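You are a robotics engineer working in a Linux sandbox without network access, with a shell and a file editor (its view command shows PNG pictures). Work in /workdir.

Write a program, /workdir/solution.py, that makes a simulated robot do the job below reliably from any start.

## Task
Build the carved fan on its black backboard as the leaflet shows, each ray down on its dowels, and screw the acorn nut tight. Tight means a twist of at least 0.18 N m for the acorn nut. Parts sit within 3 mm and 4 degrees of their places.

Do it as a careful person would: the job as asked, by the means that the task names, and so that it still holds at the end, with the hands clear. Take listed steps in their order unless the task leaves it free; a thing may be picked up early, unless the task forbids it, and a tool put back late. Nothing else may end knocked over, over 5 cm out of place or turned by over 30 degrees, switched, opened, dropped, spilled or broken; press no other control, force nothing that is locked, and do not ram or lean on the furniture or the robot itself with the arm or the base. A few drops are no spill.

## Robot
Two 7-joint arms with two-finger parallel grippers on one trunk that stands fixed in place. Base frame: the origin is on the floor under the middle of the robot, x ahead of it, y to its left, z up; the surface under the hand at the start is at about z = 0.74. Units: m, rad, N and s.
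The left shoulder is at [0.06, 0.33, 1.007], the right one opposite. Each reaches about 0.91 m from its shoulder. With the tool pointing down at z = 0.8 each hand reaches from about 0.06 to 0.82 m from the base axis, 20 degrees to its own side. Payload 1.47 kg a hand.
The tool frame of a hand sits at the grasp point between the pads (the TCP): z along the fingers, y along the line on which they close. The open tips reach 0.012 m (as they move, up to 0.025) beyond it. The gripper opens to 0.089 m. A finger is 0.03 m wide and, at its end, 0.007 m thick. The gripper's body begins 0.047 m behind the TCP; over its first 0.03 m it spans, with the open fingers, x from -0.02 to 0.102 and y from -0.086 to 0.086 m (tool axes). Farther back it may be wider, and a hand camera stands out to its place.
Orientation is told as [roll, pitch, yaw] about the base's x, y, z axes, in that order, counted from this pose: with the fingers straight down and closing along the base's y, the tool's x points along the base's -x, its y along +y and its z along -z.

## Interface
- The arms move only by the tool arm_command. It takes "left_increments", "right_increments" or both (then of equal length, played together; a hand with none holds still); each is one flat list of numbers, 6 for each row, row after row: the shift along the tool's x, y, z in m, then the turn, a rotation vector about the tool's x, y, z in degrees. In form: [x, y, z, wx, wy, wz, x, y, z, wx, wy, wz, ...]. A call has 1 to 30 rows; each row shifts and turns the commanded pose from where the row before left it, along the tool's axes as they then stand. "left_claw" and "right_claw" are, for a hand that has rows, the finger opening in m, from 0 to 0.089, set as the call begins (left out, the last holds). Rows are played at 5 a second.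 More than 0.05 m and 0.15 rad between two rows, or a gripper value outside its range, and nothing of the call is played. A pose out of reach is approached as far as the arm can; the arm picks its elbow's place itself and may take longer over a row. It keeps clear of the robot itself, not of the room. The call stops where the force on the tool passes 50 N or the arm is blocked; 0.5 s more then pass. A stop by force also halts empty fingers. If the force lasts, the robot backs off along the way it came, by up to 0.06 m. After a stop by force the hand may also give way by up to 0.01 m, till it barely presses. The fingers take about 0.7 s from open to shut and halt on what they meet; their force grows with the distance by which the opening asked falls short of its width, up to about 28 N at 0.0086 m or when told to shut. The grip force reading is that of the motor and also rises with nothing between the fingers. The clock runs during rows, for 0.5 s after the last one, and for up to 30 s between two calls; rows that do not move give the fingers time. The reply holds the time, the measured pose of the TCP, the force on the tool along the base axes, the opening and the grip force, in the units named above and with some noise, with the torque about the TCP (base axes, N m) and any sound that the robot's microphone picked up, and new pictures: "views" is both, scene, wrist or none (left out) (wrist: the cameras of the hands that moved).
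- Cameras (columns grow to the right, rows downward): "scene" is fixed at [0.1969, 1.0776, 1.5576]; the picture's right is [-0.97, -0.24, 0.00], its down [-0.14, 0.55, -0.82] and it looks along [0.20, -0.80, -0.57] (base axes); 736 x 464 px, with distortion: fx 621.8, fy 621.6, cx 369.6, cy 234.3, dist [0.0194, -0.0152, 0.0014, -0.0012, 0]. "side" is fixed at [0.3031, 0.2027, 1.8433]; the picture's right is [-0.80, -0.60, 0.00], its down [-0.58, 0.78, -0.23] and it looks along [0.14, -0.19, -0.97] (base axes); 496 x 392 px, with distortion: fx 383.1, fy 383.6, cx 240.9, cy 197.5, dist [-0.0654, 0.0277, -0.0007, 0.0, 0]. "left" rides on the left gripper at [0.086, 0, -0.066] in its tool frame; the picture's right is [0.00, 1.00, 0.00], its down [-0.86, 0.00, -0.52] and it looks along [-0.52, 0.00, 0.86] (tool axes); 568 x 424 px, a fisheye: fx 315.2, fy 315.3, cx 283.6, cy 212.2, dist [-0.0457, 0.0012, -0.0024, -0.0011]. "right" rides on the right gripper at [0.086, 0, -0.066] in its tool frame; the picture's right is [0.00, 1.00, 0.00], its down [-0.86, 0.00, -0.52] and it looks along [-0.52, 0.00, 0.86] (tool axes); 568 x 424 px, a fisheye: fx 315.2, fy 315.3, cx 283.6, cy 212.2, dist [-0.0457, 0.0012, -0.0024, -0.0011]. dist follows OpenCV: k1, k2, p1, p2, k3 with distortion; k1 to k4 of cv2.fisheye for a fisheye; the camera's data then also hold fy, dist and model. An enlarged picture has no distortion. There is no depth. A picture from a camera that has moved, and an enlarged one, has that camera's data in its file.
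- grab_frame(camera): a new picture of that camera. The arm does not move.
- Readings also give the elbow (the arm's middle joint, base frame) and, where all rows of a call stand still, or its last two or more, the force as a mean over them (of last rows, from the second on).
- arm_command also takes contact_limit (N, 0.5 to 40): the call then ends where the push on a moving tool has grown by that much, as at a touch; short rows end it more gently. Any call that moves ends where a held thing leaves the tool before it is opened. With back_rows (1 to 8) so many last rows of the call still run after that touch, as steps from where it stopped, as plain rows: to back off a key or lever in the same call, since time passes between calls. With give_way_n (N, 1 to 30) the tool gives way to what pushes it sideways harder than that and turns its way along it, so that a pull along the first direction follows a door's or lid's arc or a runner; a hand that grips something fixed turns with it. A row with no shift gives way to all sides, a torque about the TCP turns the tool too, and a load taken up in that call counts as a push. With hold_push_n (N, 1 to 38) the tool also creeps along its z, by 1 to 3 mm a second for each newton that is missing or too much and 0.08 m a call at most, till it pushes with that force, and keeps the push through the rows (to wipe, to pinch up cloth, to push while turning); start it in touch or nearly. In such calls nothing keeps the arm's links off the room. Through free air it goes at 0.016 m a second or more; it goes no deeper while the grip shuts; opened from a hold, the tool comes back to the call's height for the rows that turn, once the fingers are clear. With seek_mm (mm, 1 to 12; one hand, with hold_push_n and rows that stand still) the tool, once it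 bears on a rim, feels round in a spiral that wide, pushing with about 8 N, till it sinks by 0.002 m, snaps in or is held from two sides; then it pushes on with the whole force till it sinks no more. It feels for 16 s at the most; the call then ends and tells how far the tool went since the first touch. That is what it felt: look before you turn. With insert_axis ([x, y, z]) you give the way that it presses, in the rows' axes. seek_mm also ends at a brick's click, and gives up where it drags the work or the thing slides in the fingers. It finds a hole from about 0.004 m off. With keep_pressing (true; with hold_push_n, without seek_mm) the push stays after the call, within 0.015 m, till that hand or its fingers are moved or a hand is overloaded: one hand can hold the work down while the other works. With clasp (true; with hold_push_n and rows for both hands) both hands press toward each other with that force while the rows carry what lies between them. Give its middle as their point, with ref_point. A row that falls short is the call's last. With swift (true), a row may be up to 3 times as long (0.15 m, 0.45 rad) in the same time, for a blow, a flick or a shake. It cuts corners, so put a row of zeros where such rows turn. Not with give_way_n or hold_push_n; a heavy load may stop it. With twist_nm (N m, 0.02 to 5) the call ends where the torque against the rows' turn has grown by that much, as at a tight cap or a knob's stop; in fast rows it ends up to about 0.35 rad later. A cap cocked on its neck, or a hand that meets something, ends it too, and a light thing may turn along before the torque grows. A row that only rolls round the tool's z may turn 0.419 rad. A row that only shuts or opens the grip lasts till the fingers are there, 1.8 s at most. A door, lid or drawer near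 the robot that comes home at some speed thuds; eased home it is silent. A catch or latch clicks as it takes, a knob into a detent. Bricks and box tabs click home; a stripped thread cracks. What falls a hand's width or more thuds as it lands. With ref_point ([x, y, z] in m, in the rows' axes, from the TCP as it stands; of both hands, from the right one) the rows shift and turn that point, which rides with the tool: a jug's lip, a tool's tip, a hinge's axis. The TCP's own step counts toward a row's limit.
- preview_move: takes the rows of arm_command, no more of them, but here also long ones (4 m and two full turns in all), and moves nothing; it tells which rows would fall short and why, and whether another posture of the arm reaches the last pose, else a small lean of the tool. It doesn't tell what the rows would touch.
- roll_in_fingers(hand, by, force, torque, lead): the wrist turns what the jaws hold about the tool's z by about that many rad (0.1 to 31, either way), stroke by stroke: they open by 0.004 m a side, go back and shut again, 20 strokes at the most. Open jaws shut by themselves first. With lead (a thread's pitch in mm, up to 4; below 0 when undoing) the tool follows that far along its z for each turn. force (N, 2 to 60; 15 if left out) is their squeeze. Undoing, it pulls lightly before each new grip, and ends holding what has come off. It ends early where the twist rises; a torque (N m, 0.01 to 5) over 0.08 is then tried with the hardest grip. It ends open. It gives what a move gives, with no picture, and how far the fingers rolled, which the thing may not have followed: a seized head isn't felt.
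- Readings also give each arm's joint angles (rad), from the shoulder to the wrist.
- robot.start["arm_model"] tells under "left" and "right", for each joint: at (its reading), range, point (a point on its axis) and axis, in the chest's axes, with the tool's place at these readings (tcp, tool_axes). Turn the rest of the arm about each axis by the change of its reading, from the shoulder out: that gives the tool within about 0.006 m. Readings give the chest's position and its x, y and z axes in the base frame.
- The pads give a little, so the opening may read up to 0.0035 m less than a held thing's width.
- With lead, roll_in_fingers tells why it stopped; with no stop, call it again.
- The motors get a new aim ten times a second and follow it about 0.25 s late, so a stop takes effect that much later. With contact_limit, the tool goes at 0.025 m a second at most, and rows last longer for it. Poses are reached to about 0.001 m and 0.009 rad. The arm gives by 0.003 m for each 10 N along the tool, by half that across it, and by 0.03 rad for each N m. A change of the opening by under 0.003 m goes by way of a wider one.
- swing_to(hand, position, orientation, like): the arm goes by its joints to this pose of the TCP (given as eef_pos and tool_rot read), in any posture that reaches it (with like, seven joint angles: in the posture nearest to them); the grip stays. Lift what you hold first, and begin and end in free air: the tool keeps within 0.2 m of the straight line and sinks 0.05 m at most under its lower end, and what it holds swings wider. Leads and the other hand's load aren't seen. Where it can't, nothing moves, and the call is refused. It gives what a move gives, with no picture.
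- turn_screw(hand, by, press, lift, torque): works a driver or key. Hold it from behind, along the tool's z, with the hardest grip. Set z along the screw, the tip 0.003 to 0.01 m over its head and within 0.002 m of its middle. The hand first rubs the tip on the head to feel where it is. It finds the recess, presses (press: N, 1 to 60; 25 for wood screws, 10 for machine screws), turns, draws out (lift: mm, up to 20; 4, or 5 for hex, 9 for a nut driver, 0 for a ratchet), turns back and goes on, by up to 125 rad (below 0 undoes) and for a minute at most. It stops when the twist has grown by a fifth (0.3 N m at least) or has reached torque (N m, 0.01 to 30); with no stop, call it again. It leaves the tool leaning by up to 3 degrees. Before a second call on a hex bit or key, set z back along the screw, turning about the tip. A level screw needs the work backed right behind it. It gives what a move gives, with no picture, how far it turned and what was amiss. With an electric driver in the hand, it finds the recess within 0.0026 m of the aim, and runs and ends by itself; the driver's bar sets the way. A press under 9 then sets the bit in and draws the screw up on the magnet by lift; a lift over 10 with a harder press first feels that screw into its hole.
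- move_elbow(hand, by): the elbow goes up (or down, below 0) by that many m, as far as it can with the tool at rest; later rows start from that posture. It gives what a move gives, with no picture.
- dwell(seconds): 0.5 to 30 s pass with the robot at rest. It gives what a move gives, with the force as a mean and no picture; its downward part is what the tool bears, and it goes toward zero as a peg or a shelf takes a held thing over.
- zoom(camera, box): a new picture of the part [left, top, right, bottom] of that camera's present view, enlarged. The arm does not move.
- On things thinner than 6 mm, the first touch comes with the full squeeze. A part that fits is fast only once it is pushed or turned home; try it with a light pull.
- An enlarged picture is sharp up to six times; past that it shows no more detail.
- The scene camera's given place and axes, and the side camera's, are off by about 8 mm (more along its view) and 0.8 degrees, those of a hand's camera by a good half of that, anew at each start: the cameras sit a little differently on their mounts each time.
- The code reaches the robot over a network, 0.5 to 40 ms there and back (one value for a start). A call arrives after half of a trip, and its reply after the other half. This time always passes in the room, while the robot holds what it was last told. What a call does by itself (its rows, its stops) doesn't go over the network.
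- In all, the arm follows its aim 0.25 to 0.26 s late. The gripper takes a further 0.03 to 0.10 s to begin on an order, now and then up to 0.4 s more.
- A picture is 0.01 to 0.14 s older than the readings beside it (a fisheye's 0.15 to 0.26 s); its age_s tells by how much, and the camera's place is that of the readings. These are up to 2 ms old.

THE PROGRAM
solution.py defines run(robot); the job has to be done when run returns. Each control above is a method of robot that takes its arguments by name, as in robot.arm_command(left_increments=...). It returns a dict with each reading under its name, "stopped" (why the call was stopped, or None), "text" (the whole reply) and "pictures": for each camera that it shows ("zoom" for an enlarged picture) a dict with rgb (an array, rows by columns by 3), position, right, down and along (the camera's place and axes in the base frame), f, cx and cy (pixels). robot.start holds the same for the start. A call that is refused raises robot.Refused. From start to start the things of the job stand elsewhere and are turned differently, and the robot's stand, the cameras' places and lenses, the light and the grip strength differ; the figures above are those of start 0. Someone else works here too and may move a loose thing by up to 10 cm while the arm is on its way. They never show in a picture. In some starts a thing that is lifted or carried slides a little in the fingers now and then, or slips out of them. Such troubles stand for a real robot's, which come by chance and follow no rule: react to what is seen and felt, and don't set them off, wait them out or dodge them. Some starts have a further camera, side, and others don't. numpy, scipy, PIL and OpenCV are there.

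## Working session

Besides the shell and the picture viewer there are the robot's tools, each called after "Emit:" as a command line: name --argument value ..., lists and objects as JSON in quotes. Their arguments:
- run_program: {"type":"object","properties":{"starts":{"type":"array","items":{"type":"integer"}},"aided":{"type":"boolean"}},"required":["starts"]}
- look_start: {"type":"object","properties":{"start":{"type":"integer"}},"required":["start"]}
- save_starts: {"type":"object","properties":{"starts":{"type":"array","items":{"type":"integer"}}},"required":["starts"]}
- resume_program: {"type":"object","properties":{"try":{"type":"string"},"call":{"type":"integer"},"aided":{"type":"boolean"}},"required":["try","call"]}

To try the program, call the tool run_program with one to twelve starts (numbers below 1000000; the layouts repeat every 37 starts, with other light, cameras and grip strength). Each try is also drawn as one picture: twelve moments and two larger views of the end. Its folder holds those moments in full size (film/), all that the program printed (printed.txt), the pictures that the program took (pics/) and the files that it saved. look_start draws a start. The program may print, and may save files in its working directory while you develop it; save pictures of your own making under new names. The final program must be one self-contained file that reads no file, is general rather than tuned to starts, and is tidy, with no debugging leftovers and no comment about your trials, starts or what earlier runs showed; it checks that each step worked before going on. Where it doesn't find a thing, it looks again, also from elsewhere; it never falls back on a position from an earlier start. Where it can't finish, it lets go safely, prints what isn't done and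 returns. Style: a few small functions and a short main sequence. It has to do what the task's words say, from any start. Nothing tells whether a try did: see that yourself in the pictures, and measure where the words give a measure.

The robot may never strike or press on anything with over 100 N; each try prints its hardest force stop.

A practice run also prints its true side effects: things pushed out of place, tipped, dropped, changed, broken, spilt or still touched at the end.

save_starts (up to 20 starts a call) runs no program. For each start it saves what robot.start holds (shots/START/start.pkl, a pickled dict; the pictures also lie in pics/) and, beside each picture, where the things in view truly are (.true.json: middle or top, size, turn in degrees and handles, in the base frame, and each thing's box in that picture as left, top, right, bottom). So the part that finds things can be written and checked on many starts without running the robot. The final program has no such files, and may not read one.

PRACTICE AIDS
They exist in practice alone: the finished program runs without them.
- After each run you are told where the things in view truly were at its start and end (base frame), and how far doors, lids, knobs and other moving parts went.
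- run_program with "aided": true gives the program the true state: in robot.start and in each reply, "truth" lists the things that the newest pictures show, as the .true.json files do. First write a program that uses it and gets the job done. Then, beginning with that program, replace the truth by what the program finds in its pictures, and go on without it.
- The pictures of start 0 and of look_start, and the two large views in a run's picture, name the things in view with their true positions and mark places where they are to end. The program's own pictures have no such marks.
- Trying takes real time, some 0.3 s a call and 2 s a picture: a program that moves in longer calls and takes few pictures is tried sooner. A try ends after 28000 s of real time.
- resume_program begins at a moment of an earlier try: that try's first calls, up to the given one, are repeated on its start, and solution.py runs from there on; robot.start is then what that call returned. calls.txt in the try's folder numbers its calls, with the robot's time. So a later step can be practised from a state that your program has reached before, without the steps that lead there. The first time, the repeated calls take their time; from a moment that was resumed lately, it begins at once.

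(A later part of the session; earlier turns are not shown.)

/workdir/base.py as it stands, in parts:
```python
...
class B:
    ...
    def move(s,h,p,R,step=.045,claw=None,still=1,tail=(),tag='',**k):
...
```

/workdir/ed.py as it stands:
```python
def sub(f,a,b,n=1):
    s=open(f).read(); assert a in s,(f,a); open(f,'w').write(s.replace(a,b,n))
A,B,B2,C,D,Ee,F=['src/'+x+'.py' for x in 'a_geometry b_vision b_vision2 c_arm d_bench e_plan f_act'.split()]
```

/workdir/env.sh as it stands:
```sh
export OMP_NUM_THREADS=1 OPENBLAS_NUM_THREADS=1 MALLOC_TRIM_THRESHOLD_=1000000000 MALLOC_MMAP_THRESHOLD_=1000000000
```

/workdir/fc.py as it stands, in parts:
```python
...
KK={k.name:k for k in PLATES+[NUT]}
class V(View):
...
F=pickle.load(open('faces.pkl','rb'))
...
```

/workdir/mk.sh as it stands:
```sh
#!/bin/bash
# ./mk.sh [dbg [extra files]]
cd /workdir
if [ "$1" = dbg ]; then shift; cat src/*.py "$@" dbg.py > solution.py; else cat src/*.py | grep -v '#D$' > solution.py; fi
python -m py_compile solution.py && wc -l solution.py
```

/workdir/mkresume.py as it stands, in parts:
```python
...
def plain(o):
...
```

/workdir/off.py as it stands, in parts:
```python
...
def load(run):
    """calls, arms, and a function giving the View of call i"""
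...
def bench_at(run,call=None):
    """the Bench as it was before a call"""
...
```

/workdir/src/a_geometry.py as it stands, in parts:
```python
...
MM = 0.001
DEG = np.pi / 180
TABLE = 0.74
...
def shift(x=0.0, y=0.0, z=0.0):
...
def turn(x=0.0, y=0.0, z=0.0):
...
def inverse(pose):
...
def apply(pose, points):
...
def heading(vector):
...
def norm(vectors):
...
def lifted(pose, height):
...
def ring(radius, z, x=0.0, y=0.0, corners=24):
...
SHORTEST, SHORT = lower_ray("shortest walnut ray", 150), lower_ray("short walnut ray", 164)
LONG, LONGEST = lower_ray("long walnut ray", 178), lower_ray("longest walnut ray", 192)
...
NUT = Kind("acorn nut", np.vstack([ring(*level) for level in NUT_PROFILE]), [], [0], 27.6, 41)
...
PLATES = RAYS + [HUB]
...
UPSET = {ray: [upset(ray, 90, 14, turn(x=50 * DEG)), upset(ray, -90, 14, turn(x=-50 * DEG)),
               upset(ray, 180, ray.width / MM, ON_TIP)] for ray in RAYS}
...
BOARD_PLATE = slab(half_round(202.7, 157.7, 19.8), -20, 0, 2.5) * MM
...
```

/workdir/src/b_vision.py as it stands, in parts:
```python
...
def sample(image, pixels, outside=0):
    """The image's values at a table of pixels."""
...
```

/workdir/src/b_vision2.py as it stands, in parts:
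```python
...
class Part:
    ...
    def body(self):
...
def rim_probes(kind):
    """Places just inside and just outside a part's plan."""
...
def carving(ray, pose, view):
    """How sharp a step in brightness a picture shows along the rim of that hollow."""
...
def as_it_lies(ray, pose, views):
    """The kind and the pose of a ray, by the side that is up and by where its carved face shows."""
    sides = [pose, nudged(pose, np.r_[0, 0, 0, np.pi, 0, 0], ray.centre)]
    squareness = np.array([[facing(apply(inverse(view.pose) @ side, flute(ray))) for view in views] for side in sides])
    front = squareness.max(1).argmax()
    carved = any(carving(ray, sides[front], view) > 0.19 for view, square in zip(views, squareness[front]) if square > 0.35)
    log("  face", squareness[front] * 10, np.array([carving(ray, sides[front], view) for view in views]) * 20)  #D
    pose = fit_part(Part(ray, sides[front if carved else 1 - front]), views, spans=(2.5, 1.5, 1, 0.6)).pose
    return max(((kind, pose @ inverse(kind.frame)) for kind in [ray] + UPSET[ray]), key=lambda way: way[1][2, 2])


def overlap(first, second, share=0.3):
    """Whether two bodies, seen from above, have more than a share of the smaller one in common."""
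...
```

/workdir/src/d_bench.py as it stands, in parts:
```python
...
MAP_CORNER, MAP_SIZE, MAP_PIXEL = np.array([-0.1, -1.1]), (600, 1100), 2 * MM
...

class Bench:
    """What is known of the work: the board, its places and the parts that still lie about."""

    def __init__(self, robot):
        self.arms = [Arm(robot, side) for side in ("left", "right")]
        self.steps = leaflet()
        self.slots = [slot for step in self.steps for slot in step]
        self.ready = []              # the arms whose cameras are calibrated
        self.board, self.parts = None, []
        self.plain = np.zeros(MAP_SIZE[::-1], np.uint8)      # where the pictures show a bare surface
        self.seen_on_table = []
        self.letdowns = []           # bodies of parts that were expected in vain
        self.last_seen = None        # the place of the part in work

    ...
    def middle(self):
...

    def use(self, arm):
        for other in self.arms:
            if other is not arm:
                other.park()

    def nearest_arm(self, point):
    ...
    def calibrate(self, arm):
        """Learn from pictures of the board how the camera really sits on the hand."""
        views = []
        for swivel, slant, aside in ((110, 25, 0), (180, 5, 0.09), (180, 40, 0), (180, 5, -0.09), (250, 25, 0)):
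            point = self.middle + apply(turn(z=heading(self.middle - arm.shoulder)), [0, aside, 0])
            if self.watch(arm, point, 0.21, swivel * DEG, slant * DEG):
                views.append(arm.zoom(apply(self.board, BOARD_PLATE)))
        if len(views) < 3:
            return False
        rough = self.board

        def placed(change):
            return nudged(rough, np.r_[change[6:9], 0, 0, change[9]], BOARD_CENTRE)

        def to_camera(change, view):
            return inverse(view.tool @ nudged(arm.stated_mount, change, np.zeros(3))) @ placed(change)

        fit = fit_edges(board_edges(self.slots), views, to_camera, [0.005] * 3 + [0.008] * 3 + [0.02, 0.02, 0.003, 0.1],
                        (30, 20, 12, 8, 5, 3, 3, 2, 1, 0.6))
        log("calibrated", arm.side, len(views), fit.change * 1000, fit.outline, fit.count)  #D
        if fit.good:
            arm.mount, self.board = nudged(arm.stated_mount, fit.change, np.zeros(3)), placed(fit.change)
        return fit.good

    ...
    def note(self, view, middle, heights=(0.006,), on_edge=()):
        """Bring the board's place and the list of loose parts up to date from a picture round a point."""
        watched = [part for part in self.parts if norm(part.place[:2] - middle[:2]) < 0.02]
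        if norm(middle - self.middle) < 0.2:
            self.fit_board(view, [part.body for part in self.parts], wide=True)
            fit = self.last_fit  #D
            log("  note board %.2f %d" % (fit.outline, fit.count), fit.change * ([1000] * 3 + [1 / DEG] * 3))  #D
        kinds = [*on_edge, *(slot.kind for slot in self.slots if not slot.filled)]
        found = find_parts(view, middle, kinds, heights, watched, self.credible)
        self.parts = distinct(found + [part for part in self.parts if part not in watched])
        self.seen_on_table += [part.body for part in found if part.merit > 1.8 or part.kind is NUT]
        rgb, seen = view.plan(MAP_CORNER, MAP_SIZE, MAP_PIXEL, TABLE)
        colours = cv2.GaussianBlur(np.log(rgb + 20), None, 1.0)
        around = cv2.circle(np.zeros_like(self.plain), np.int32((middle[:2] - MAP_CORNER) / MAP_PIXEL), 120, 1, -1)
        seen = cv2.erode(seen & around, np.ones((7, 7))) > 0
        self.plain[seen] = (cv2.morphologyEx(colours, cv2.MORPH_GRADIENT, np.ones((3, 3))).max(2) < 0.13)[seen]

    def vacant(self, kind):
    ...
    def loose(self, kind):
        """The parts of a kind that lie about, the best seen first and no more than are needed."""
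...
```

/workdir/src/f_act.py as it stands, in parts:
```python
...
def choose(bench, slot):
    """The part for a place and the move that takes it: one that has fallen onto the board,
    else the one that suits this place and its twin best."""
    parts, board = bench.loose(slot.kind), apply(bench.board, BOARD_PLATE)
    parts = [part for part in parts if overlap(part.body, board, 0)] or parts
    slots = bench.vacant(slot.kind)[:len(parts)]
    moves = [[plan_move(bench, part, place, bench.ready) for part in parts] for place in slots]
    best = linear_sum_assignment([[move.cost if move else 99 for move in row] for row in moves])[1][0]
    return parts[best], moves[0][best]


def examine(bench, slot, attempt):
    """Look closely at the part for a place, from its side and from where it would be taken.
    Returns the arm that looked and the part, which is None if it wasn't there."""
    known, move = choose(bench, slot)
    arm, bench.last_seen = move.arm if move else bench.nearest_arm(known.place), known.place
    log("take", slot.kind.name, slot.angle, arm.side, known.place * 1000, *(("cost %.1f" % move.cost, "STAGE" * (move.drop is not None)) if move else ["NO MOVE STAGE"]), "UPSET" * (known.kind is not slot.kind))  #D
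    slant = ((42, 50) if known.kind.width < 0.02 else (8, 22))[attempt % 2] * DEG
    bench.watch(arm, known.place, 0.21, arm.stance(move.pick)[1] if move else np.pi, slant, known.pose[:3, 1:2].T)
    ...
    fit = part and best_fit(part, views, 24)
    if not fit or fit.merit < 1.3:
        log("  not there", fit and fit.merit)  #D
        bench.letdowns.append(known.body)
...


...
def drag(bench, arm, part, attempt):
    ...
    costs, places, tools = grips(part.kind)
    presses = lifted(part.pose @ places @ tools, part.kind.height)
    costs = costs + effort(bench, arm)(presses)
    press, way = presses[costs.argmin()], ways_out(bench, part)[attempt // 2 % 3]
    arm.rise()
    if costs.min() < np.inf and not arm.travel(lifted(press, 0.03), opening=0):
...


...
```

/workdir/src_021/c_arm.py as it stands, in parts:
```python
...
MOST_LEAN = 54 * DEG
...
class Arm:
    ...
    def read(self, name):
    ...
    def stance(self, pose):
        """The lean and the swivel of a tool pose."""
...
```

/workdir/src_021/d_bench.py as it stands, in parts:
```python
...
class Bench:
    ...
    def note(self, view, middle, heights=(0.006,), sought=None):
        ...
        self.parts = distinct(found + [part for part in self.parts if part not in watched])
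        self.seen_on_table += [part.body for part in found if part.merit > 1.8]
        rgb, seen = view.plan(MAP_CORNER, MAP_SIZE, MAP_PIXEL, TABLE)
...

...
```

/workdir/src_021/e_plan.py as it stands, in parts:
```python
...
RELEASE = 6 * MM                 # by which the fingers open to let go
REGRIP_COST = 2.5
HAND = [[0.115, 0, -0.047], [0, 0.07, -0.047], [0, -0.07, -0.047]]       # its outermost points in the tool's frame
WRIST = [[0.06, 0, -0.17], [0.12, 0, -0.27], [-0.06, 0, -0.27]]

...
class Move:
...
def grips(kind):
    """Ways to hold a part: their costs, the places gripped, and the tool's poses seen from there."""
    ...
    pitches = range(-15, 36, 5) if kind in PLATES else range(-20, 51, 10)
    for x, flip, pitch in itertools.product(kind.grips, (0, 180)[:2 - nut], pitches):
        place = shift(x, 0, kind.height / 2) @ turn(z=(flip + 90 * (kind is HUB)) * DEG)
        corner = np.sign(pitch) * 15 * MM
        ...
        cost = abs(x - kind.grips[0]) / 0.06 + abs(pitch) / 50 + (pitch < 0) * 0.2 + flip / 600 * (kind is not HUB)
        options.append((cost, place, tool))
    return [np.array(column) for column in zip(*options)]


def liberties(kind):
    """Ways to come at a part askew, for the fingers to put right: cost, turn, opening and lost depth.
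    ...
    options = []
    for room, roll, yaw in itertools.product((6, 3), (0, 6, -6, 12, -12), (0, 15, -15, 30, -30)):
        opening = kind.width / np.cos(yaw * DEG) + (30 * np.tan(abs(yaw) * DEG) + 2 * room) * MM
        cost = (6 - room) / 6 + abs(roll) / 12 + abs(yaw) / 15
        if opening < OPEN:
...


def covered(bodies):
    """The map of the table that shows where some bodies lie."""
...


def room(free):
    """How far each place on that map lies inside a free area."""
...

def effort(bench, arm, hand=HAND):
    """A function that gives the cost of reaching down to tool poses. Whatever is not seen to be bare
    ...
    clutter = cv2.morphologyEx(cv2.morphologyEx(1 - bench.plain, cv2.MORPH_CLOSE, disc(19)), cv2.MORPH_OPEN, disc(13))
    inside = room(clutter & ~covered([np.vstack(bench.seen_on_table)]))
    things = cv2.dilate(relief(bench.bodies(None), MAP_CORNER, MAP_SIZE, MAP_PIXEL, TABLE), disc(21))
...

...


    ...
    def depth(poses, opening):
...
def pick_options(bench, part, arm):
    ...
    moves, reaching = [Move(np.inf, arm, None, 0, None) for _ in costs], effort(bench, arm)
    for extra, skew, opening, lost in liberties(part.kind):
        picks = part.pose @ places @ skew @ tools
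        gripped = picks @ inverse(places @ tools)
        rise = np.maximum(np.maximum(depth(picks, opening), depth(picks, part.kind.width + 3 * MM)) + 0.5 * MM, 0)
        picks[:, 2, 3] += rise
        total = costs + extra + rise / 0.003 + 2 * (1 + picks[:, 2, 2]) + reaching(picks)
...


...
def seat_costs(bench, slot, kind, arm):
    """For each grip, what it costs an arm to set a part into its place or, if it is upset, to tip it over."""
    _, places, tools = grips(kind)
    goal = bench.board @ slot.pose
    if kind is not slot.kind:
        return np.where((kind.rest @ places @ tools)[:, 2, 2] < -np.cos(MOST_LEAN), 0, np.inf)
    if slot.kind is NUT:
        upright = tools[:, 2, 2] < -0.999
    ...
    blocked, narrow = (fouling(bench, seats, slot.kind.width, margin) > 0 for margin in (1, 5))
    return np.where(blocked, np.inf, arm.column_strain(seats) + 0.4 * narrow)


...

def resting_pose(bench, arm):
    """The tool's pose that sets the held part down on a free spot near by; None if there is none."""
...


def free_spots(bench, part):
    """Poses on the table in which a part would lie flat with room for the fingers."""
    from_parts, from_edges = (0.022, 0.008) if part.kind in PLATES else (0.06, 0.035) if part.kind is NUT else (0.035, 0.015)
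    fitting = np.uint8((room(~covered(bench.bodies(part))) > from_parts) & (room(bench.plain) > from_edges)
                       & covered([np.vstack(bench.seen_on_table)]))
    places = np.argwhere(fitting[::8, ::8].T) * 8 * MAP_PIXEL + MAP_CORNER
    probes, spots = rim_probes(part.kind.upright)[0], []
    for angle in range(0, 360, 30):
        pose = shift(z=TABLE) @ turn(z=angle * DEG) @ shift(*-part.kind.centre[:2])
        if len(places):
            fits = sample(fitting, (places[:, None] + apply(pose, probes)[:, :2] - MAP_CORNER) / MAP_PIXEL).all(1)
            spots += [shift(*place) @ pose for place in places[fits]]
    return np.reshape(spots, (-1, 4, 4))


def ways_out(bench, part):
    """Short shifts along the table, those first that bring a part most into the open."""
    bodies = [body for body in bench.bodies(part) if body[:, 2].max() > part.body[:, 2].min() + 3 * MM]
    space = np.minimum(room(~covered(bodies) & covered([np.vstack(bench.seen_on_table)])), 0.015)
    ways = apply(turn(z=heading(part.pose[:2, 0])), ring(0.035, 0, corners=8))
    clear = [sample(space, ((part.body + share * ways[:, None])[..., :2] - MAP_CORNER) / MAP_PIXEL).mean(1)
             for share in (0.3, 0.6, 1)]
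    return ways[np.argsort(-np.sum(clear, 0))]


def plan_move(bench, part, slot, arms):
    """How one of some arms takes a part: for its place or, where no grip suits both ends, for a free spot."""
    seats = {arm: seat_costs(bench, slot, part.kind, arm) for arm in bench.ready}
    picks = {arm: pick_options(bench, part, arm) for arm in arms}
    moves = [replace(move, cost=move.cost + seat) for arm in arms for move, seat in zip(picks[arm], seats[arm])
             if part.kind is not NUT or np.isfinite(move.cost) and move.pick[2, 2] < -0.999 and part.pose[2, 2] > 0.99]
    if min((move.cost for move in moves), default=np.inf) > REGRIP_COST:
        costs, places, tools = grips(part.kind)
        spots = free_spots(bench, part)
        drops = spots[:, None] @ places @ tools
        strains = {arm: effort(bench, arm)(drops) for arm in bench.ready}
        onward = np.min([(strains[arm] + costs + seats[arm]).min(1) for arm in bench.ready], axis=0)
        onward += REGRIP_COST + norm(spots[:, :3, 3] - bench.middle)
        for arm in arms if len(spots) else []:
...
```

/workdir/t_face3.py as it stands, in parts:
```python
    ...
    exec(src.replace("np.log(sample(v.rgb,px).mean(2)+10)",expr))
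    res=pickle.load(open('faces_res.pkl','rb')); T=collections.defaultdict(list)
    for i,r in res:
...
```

View /workdir/v/a.png

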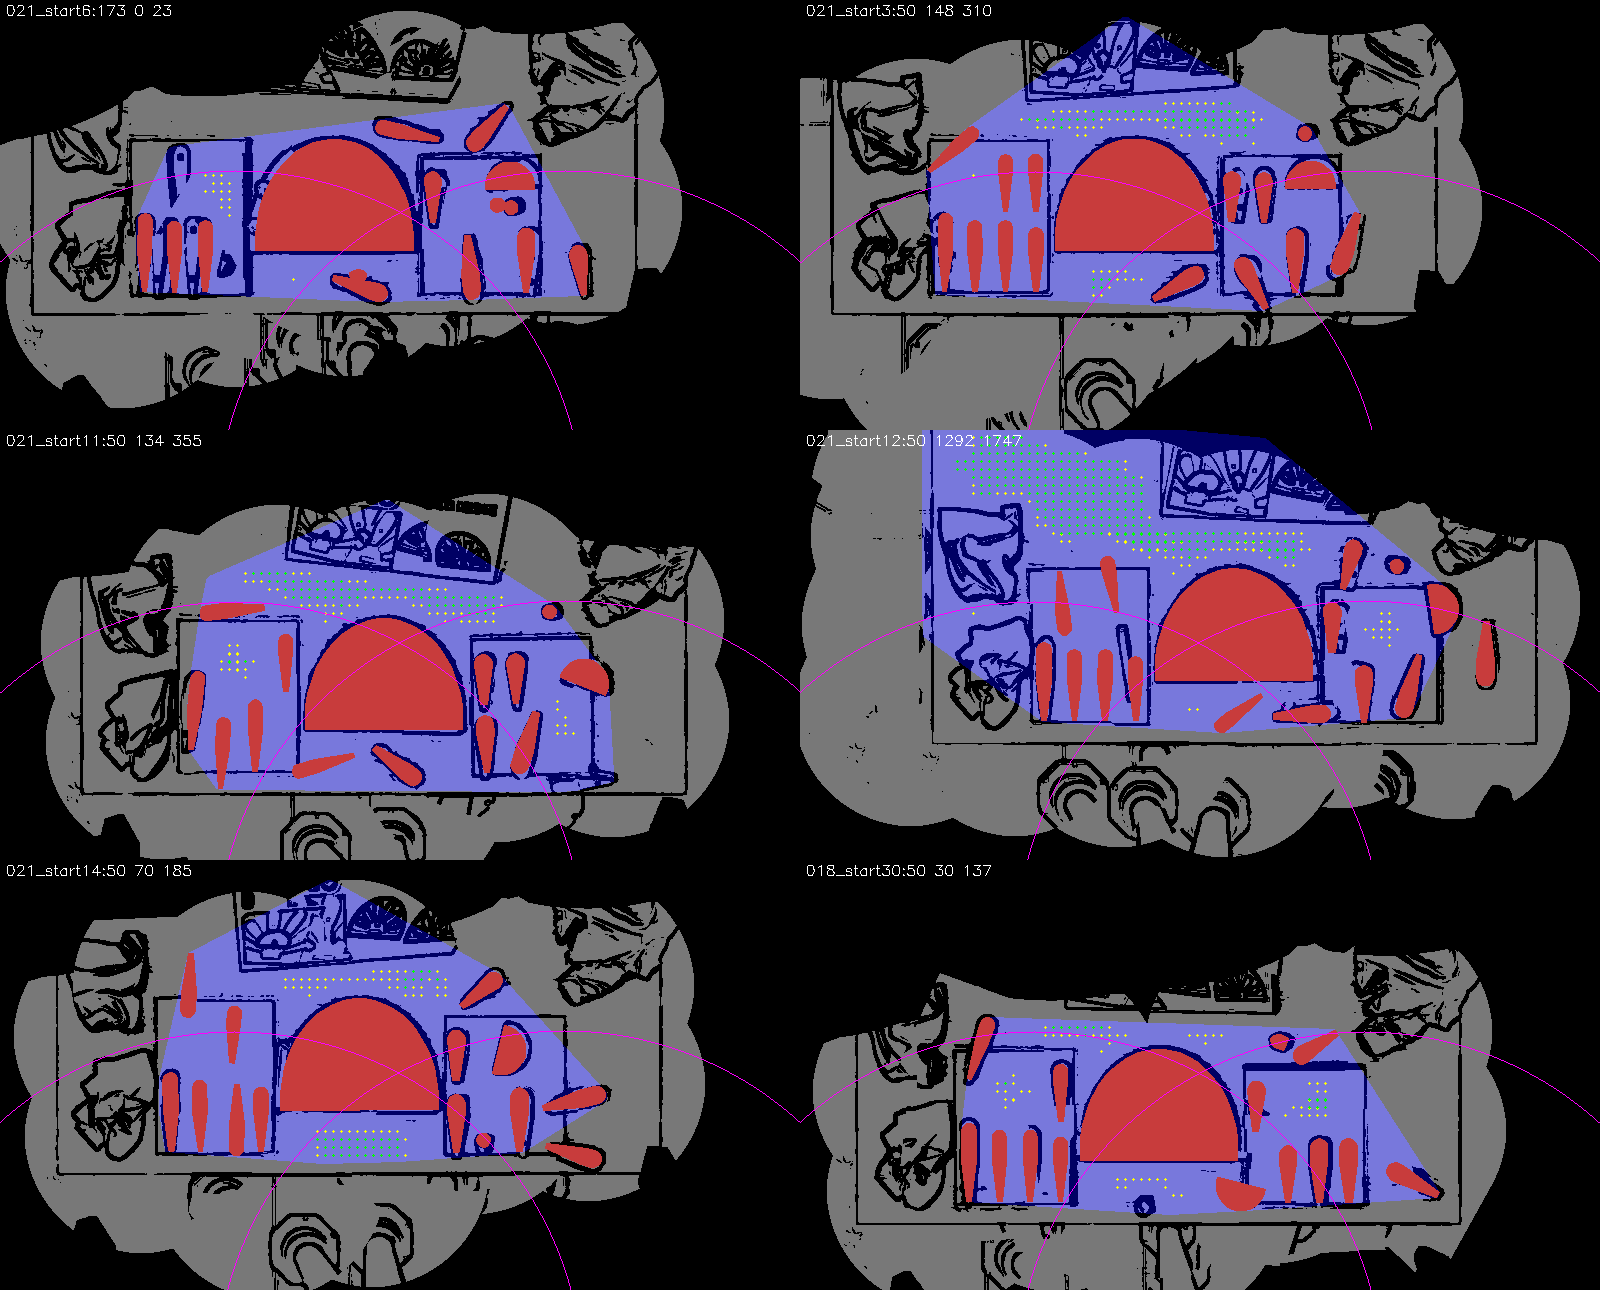

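```bash
cd /workdir && . env.sh && python - <<'E'
exec(open('ed.py').read())
sub(D,'if part.merit > 1.8 or part.kind is NUT]','if part.merit > 1.8]')
sub(D,'''        self.plain[seen] = (cv2.morphologyEx(colours, cv2.MORPH_GRADIENT, np.ones((3, 3))).max(2) < 0.13)[seen]
''','''        bare = cv2.morphologyEx(colours, cv2.MORPH_GRADIENT, np.ones((3, 3))).max(2) < 0.13
        self.plain[seen] = (bare | (room(~covered([part.body for part in self.parts])) < 0.018))[seen]
''')
sub(D,"# where the pictures show a bare surface","# where the pictures show nothing but known parts")
sub(D,'''        if fit.good:
            self.board = shift(''','''        if fit.good and (fit.count > 150 or not wide):
            self.board = shift(''')
# move covered/room next to relief
s=open(Ee).read(); a=s.index('def covered'); b=s.index('def effort'); blk=s[a:b]; open(Ee,'w').write(s[:a]+s[b:])
sub(D,'class Bench:',blk+'class Bench:')
s=open(Ee).read(); a=s.index('def resting_pose'); b=s.index('def plan_move')
s=s[:a]+'''def free_spots(bench, part):
    """The best poses for laying a part on the table, with costs for a want of room and for a long reach."""
    wanted = 0.022 if part.kind in PLATES else 0.06 if part.kind is NUT else 0.035
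    space = room(~covered(bench.bodies(part)))
    crowding = 3 * np.clip(1 - space / wanted, 0, 1) + 2 * np.clip(1 - 2 * room(bench.plain) / wanted, 0, 1)
    crowding[(space < 0.012) | ~bench.work_area()] = 99
    places = np.argwhere(crowding[::8, ::8].T < 99) * 8 * MAP_PIXEL + MAP_CORNER
    distance = np.min([norm(places - arm.shoulder[:2]) for arm in bench.ready], axis=0)
    probes, spots, costs = rim_probes(part.kind.upright)[0], [], []
    for angle in range(0, 360, 30):
        pose = shift(z=TABLE) @ turn(z=angle * DEG) @ shift(*-part.kind.centre[:2])
        cost = sample(crowding, (places[:, None] + apply(pose, probes)[:, :2] - MAP_CORNER) / MAP_PIXEL).max(1)
        cost += 20 * np.maximum(distance - 0.66, 0) + norm(places - bench.middle[:2])
        for index in np.argsort(cost)[:min(40, (cost < 99).sum())]:
            spots.append(shift(*places[index]) @ pose)
            costs.append(cost[index])
    return np.reshape(spots, (-1, 4, 4)), np.array(costs)


def resting_pose(bench, arm):
    """The tool's pose that sets the held part down on a free spot near by; None if there is none."""
    spots, costs = free_spots(bench, arm.load)
    drops = spots @ arm.load.kind.rest @ inverse(arm.load.pose)
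    costs = costs + effort(bench, arm, HAND + WRIST)(drops) + norm(drops[:, :3, 3] - arm.pose[:3, 3])
    return drops[costs.argmin()] if np.isfinite(costs).any() else None


def ways_out(bench, part, arm):
    """Short shifts along the table, those first that bring a part most into the open and within reach."""
    bodies = [body for body in bench.bodies(part) if body[:, 2].max() > part.body[:, 2].min() + 3 * MM]
    space = np.minimum(room(~covered(bodies)), 0.015) * (0.5 + 0.5 * bench.work_area())
    ways = apply(turn(z=heading(part.pose[:2, 0])), ring(0.035, 0, corners=8))
    clear = [sample(np.float32(space), ((part.body + share * ways[:, None])[..., :2] - MAP_CORNER) / MAP_PIXEL).mean(1)
             for share in (0.3, 0.6, 1)]
    return ways[np.argsort(np.maximum(norm((part.place + ways - arm.shoulder)[:, :2]), 0.7) - np.sum(clear, 0))]


'''+s[b:]
open(Ee,'w').write(s)
sub(Ee,'''        spots = free_spots(bench, part)
''','''        spots, crowding = free_spots(bench, part)
''')
sub(Ee,'onward += REGRIP_COST + norm(spots[:, :3, 3] - bench.middle)','onward += REGRIP_COST + crowding')
sub(Ee,'room(clutter & ~covered([np.vstack(bench.seen_on_table)]))','room(clutter & ~bench.work_area())')
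sub(D,'''    def use(self, arm):''','''    def work_area(self):
        """The map of the table between the board and all parts that were seen."""
        return covered([np.vstack(self.seen_on_table)])

    def touches_board(self, part):
        return overlap(part.body, apply(self.board, BOARD_PLATE), 0)

    def use(self, arm):''')
sub(F,'''    parts, board = bench.loose(slot.kind), apply(bench.board, BOARD_PLATE)
    parts = [part for part in parts if overlap(part.body, board, 0)] or parts
''','''    parts = list(filter(bench.touches_board, bench.loose(slot.kind))) or bench.loose(slot.kind)
''')
# grips
sub(Ee,'''    for x, flip, pitch in itertools.product(kind.grips, (0, 180)[:2 - nut], pitches):
''','''    spare = [x for x in np.arange(94 * MM, kind.solid[:, 0].max() - 3 * MM, 8 * MM) if abs(x - kind.grips).min() > 5 * MM]
    for x, flip, pitch in itertools.product([*kind.grips, *spare], (0, 180)[:2 - nut], pitches):
''')
sub(Ee,'''        options.append((cost, place, tool))
''','''        options.append((cost + SPARE_COST * (x in spare), place, tool))
''')
sub(Ee,'REGRIP_COST = 2.5\n','REGRIP_COST = 2.5\nSPARE_COST = 2.0                 # of a grip that is only good for lifting a part out of a tight place\n')
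sub(Ee,'''    _, places, tools = grips(kind)
    goal = bench.board @ slot.pose
    if kind is not slot.kind:
        return np.where((kind.rest @ places @ tools)[:, 2, 2] < -np.cos(MOST_LEAN), 0, np.inf)
''','''    costs, places, tools = grips(kind)
    goal = bench.board @ slot.pose
    if kind is not slot.kind:
        return np.where((kind.rest @ places @ tools)[:, 2, 2] < -np.cos(MOST_LEAN), 0, np.inf)
''')
sub(Ee,'return np.where(blocked, np.inf,','return np.where(blocked | (costs > SPARE_COST), np.inf,')
sub(Ee,'def liberties(kind):','def liberties(kind, hemmed_in):')
sub(Ee,'cost = (6 - room) / 6 + abs(roll) / 12 + abs(yaw) / 15','cost = (6 - play) / 6 + abs(roll) / 12 + abs(yaw) / (2 if hemmed_in else 15)')
sub(Ee,'for room, roll, yaw in itertools.product((6, 3)','for play, roll, yaw in itertools.product((6, 3)')
sub(Ee,'+ 2 * room) * MM','+ 2 * play) * MM')
sub(Ee,'in liberties(part.kind):','in liberties(part.kind, bench.touches_board(part)):')
sub(Ee,'''        rise = np.maximum(np.maximum(depth(picks, opening), depth(picks, part.kind.width + 3 * MM)) + 0.5 * MM, 0)
''','''        closing = np.arange(opening, part.kind.width + MM, -9 * MM).tolist() + [part.kind.width + 3 * MM]
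        rise = np.maximum(np.max([depth(picks, width) for width in closing], axis=0) + 0.5 * MM, 0)
''')
sub(F,'''    presses = lifted(part.pose @ places @ tools, part.kind.height)
    costs = costs + effort(bench, arm)(presses)
    press, way = presses[costs.argmin()], ways_out(bench, part)[attempt // 2 % 3]
''','''    spins = np.array([turn(z=angle * DEG) for angle in (0, 45, -45, 90, -90)])[:, None]
    presses = lifted(part.pose @ places @ spins @ tools, part.kind.height)
    costs = costs + 1 - spins[..., 0, 0] + effort(bench, arm)(presses)
    press, way = presses.reshape(-1, 4, 4)[costs.argmin()], ways_out(bench, part, arm)[attempt // 2 % 3]
''')
E
cat > t_x.py <<'E'
exec(open('off.py').read())
def show(b,p,slot):
    t=time.time(); m=plan_move(b,p,slot,b.ready)
    if not m: print('  none'); return
    h=inverse(m.held); print('  cost %.1f'%m.cost,m.arm.side,'open %.0f'%(m.opening*1000),'x %.0f'%(apply(h,[0,0,.02])[0]*1000),'pitch %.0f'%(np.arcsin(h[2,0])/DEG),'tip z %.0f'%(apply(h,[0,0,.025])[2]*1000),'drop',m.drop is not None and m.drop[:3,3],'%.1fs'%(time.time()-t))
    if m.drop is None and p.kind.upright is not p.kind:
        m.arm.load=Part(p.kind,m.held); b.parts.remove(p); r=resting_pose(b,m.arm); print('     rest',r is not None and (r[:3,3],np.array(m.arm.stance(r)[0])/DEG,m.arm.stance(r)[1]/DEG)); m.arm.load=None
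for run,i,K in (('021_start6',173,SHORT),('021_start11',222,LONG),('021_start11',239,LONG),('021_start3',64,SHORTEST),('021_start3',78,SHORTEST),('021_start6',153,SHORT),('021_start14',94,SHORTEST)):
    b,C,view=bench_at(run,i); p=min([p for p in b.parts if p.kind.upright is K],key=lambda p:norm(p.place-b.middle)); print(run,i,p.place,p.kind is K); show(b,p,b.vacant(K)[0]); print('    ',ways_out(b,p,b.ready[0])[:3]*1000 if 0 else '')
E
python t_x.py; sed -n '/#84 DROP/,/#150/p' runs/021_start14/log.txt | grep -v note | cut -c1-150 | head -30
```

```text
021_start6 173 [ 0.83 -0.02  0.75] False
  cost 10.6 right open 62 x 125 pitch 50 tip z 13 drop [0.56 0.22 0.77] 2.1s
     
021_start11 222 [0.6  0.05 0.78] True
  cost 3.6 left open 40 x 146 pitch 30 tip z 17 drop False 2.1s
     
021_start11 239 [0.6  0.05 0.78] True
  cost 2.7 left open 40 x 138 pitch 30 tip z 15 drop False 1.8s
     
021_start3 64 [0.68 0.24 0.77] False
  cost 4.5 left open 40 x 136 pitch 10 tip z 5 drop [0.5  0.16 0.77] 1.1s
     
021_start3 78 [0.54 0.21 0.75] False
  cost 2.4 right open 40 x 127 pitch 50 tip z 13 drop False 0.9s
     rest (array([0.51, 0.18, 0.84]), array([16.61, 50.33]), np.float64(71.74054350469423))
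     
021_start6 153 [0.65 0.15 0.79] False
  cost 1.5 left open 26 x 150 pitch 0 tip z 16 drop False 1.1s
     rest (array([ 0.7 , -0.12,  0.78]), array([ 36.19, -17.04]), np.float64(244.79029180451505))
     
021_start14 94 [0.72 0.15 0.77] True
  cost 5.3 left open 40 x 103 pitch 5 tip z 3 drop [0.54 0.08 0.77] 1.4s
     
#84 DROP shortest walnut ray 0.613 [57.1 46.  78.6]
#86   LOST [675.6 126.2 838. ] 0.000
#90   search shortest walnut ray [0.7 0.1 0.7] [('[719.1 147.9 764.8]', '1.76')]
#90 take shortest walnut ray -78 left [719.1 147.9 764.8] cost 5.0  
#94   fit 0.85 0.97 [717.1 146.9 766.4] tilt 1 views 2
#94   face 1.81
#96   down [ 0.4 -0.8  0.2] 
#97   grip 36.0 pitch 0  cost 3.8 open 62  
#102   DRAG [ -2.3 -34.9   0. ] [ -2.3 -36.2  -2.3] [-0.7, 1.6, 2.4]
#106   search shortest walnut ray [0.7 0.1 0.7] [('[722.7 142.7 762.1]', '1.72')]
#106 take shortest walnut ray -78 left [722.7 142.7 762.1] cost 3.9  
#110   fit 0.74 0.89 [721.9 142.9 766.5] tilt 1 views 2
#110   face 1.44
#112   down [ 0.1  0.4 -0.3] 
#113   grip 41.9 pitch 15  cost 2.9 open 62  
#118   DRAG [30.8 16.6  0. ] [31.1 17.  -3.9] [-0.1, 0.6, -0.2]
#122   search shortest walnut ray [0.7 0.1 0.7] [('[730.5 145.3 764.8]', '1.86'), ('[611.6 350.3 799. ]', '1.41')]
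#122 take shortest walnut ray -78 left [730.5 145.3 764.8] cost 1.4  
#126   fit 0.88 0.97 [729.5 146.  766.2] tilt 1 views 2
#126   face 1.51
#128   down [-0.4 -0.2 12.9] touched
#133   DRAG [-21.3  27.8   0. ] [-19.9  25.1  -2. ] [-0.1, -2.2, 4.4]
#137   search shortest walnut ray [0.7 0.1 0.7] [('[714.  165.5 762.9]', '1.77'), ('[611.6 350.3 799. ]', '1.41')]
#137 take shortest walnut ray -78 left [714.  165.5 762.9] cost 2.9  
#141   fit 0.86 1.00 [713.  165.4 766.1] tilt 2 views 2
#141   face 1.48
#143   down [0.3 0.4 0. ] 
#144   grip 28.5 pitch 5  cost 1.2 open 49  
#146   sight part 1.00 1.00 [-4.3  0.  -0.5 -0.1 -0.3 -0.1]
#146         board 0.84 116 [ 0.4  0.2 -0.4  0.1 -0.1 -0. ]
```

```bash
cd /workdir && . env.sh && python - <<'E'
exec(open('ed.py').read())
sub(F,'''    arm, bench.last_seen = move.arm if move else bench.nearest_arm(known.place), known.place
''','''    arm = move.arm if move else bench.nearest_arm(known.place)
''')
sub(F,'''    if not fit or fit.merit < 1.3:
''','''    there = fit and fit.merit > 1.3
    if there or not attempt:
        bench.last_seen = known.place
    if not there:
''')
E
for r in 020_start11 020_start6 018_start2; do grep -A3 "take hub" runs/$r/log.txt | grep " fit" | cut -c1-80; done; python shw.py $(for r in 020_start11 020_start6 018_start2; do grep -A3 "take hub" runs/$r/log.txt | grep " fit" | sed "s/#\([0-9]*\).*/$r:\1/"; done)
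```

```text
#539   fit 0.92 1.00 [ 609.8 -375.3  755.5] tilt 0
#552   fit 0.93 1.00 [ 604.6 -358.3  755.5] tilt 0
#677   fit 0.99 1.00 [ 748.6 -222.3  755.9] tilt 0
#690   fit 0.99 1.00 [ 739.2 -192.   755.6] tilt 0
#273   fit 0.97 1.00 [ 731.2 -293.3  754.7] tilt 0
```

View /workdir/v/a.png

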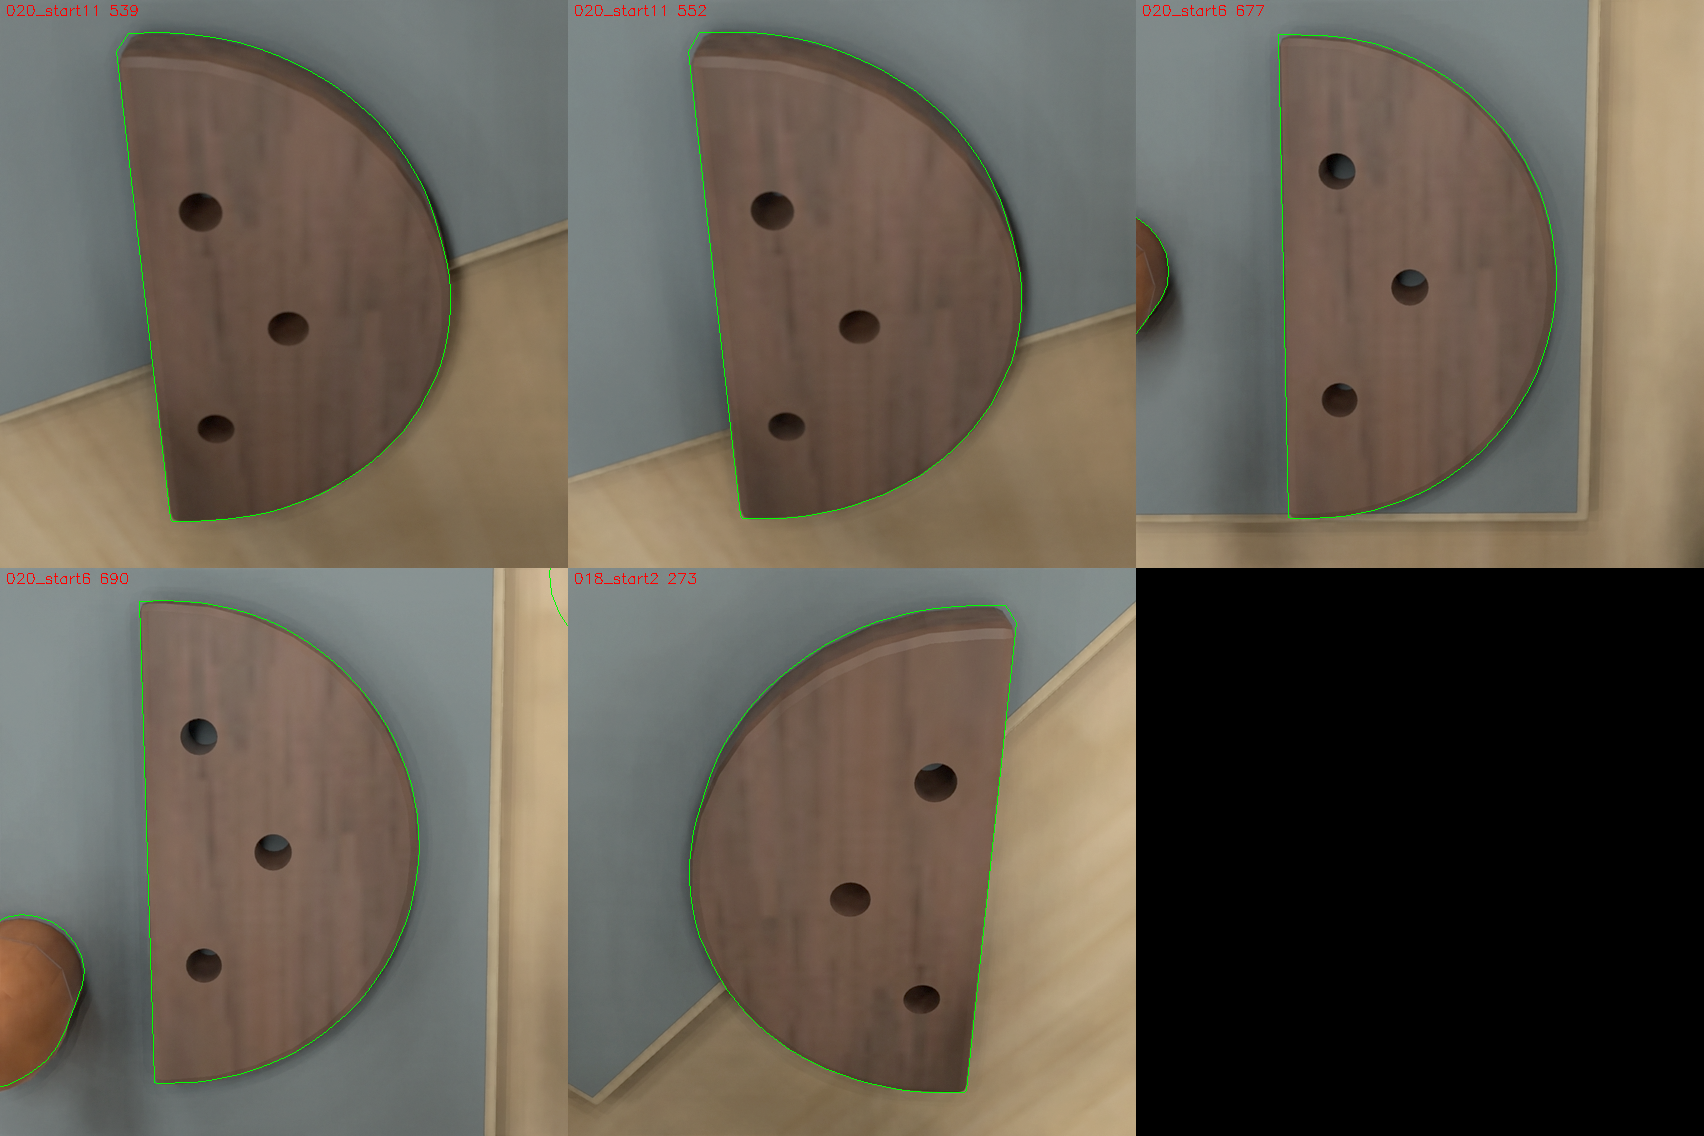

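```bash
cd /workdir && . env.sh && cat > t_x.py <<'E'
exec(open('fc.py').read())
res=pickle.load(open('faces_res.pkl','rb')); log=lambda *a:None
S={True:[],False:[]}; bad=0
for i,r in res:
    f=F[i]; up=bool(max(np.median(x[0]) for x in r)>.04); k=KK[f['name'].split('/')[0]]; vs=[V(d) for d in f['views']]
    S[up].append(max(carving(k,f['pose'],v) for v in vs))
    kind,pose=as_it_lies(k,f['pose'],vs)
    if (kind is k)!=up: bad+=1; print(f['run'],f['call'],up,([k]+UPSET[k]).index(kind),np.arccos(f['pose'][2,2])/DEG)
print(bad,np.sort(S[True])[:6]*100,np.sort(S[False])[-6:]*100)
E
python t_x.py; ./mk.sh dbg x_drop.py; mkdir -p src_022; cp src/* src_022/
```

```text
0 [35.13 37.37 39.07 39.93 40.53 41.96] [11.79 11.81 11.93 12.06 12.09 13.04]
1598 solution.py
```

```bash
cd /workdir && sed -i 's/view) > 0.19 for/view) > 0.21 for/' src/b_vision2.py && ./mk.sh dbg x_drop.py && cp src/* src_022/
```

```text
1598 solution.py
```

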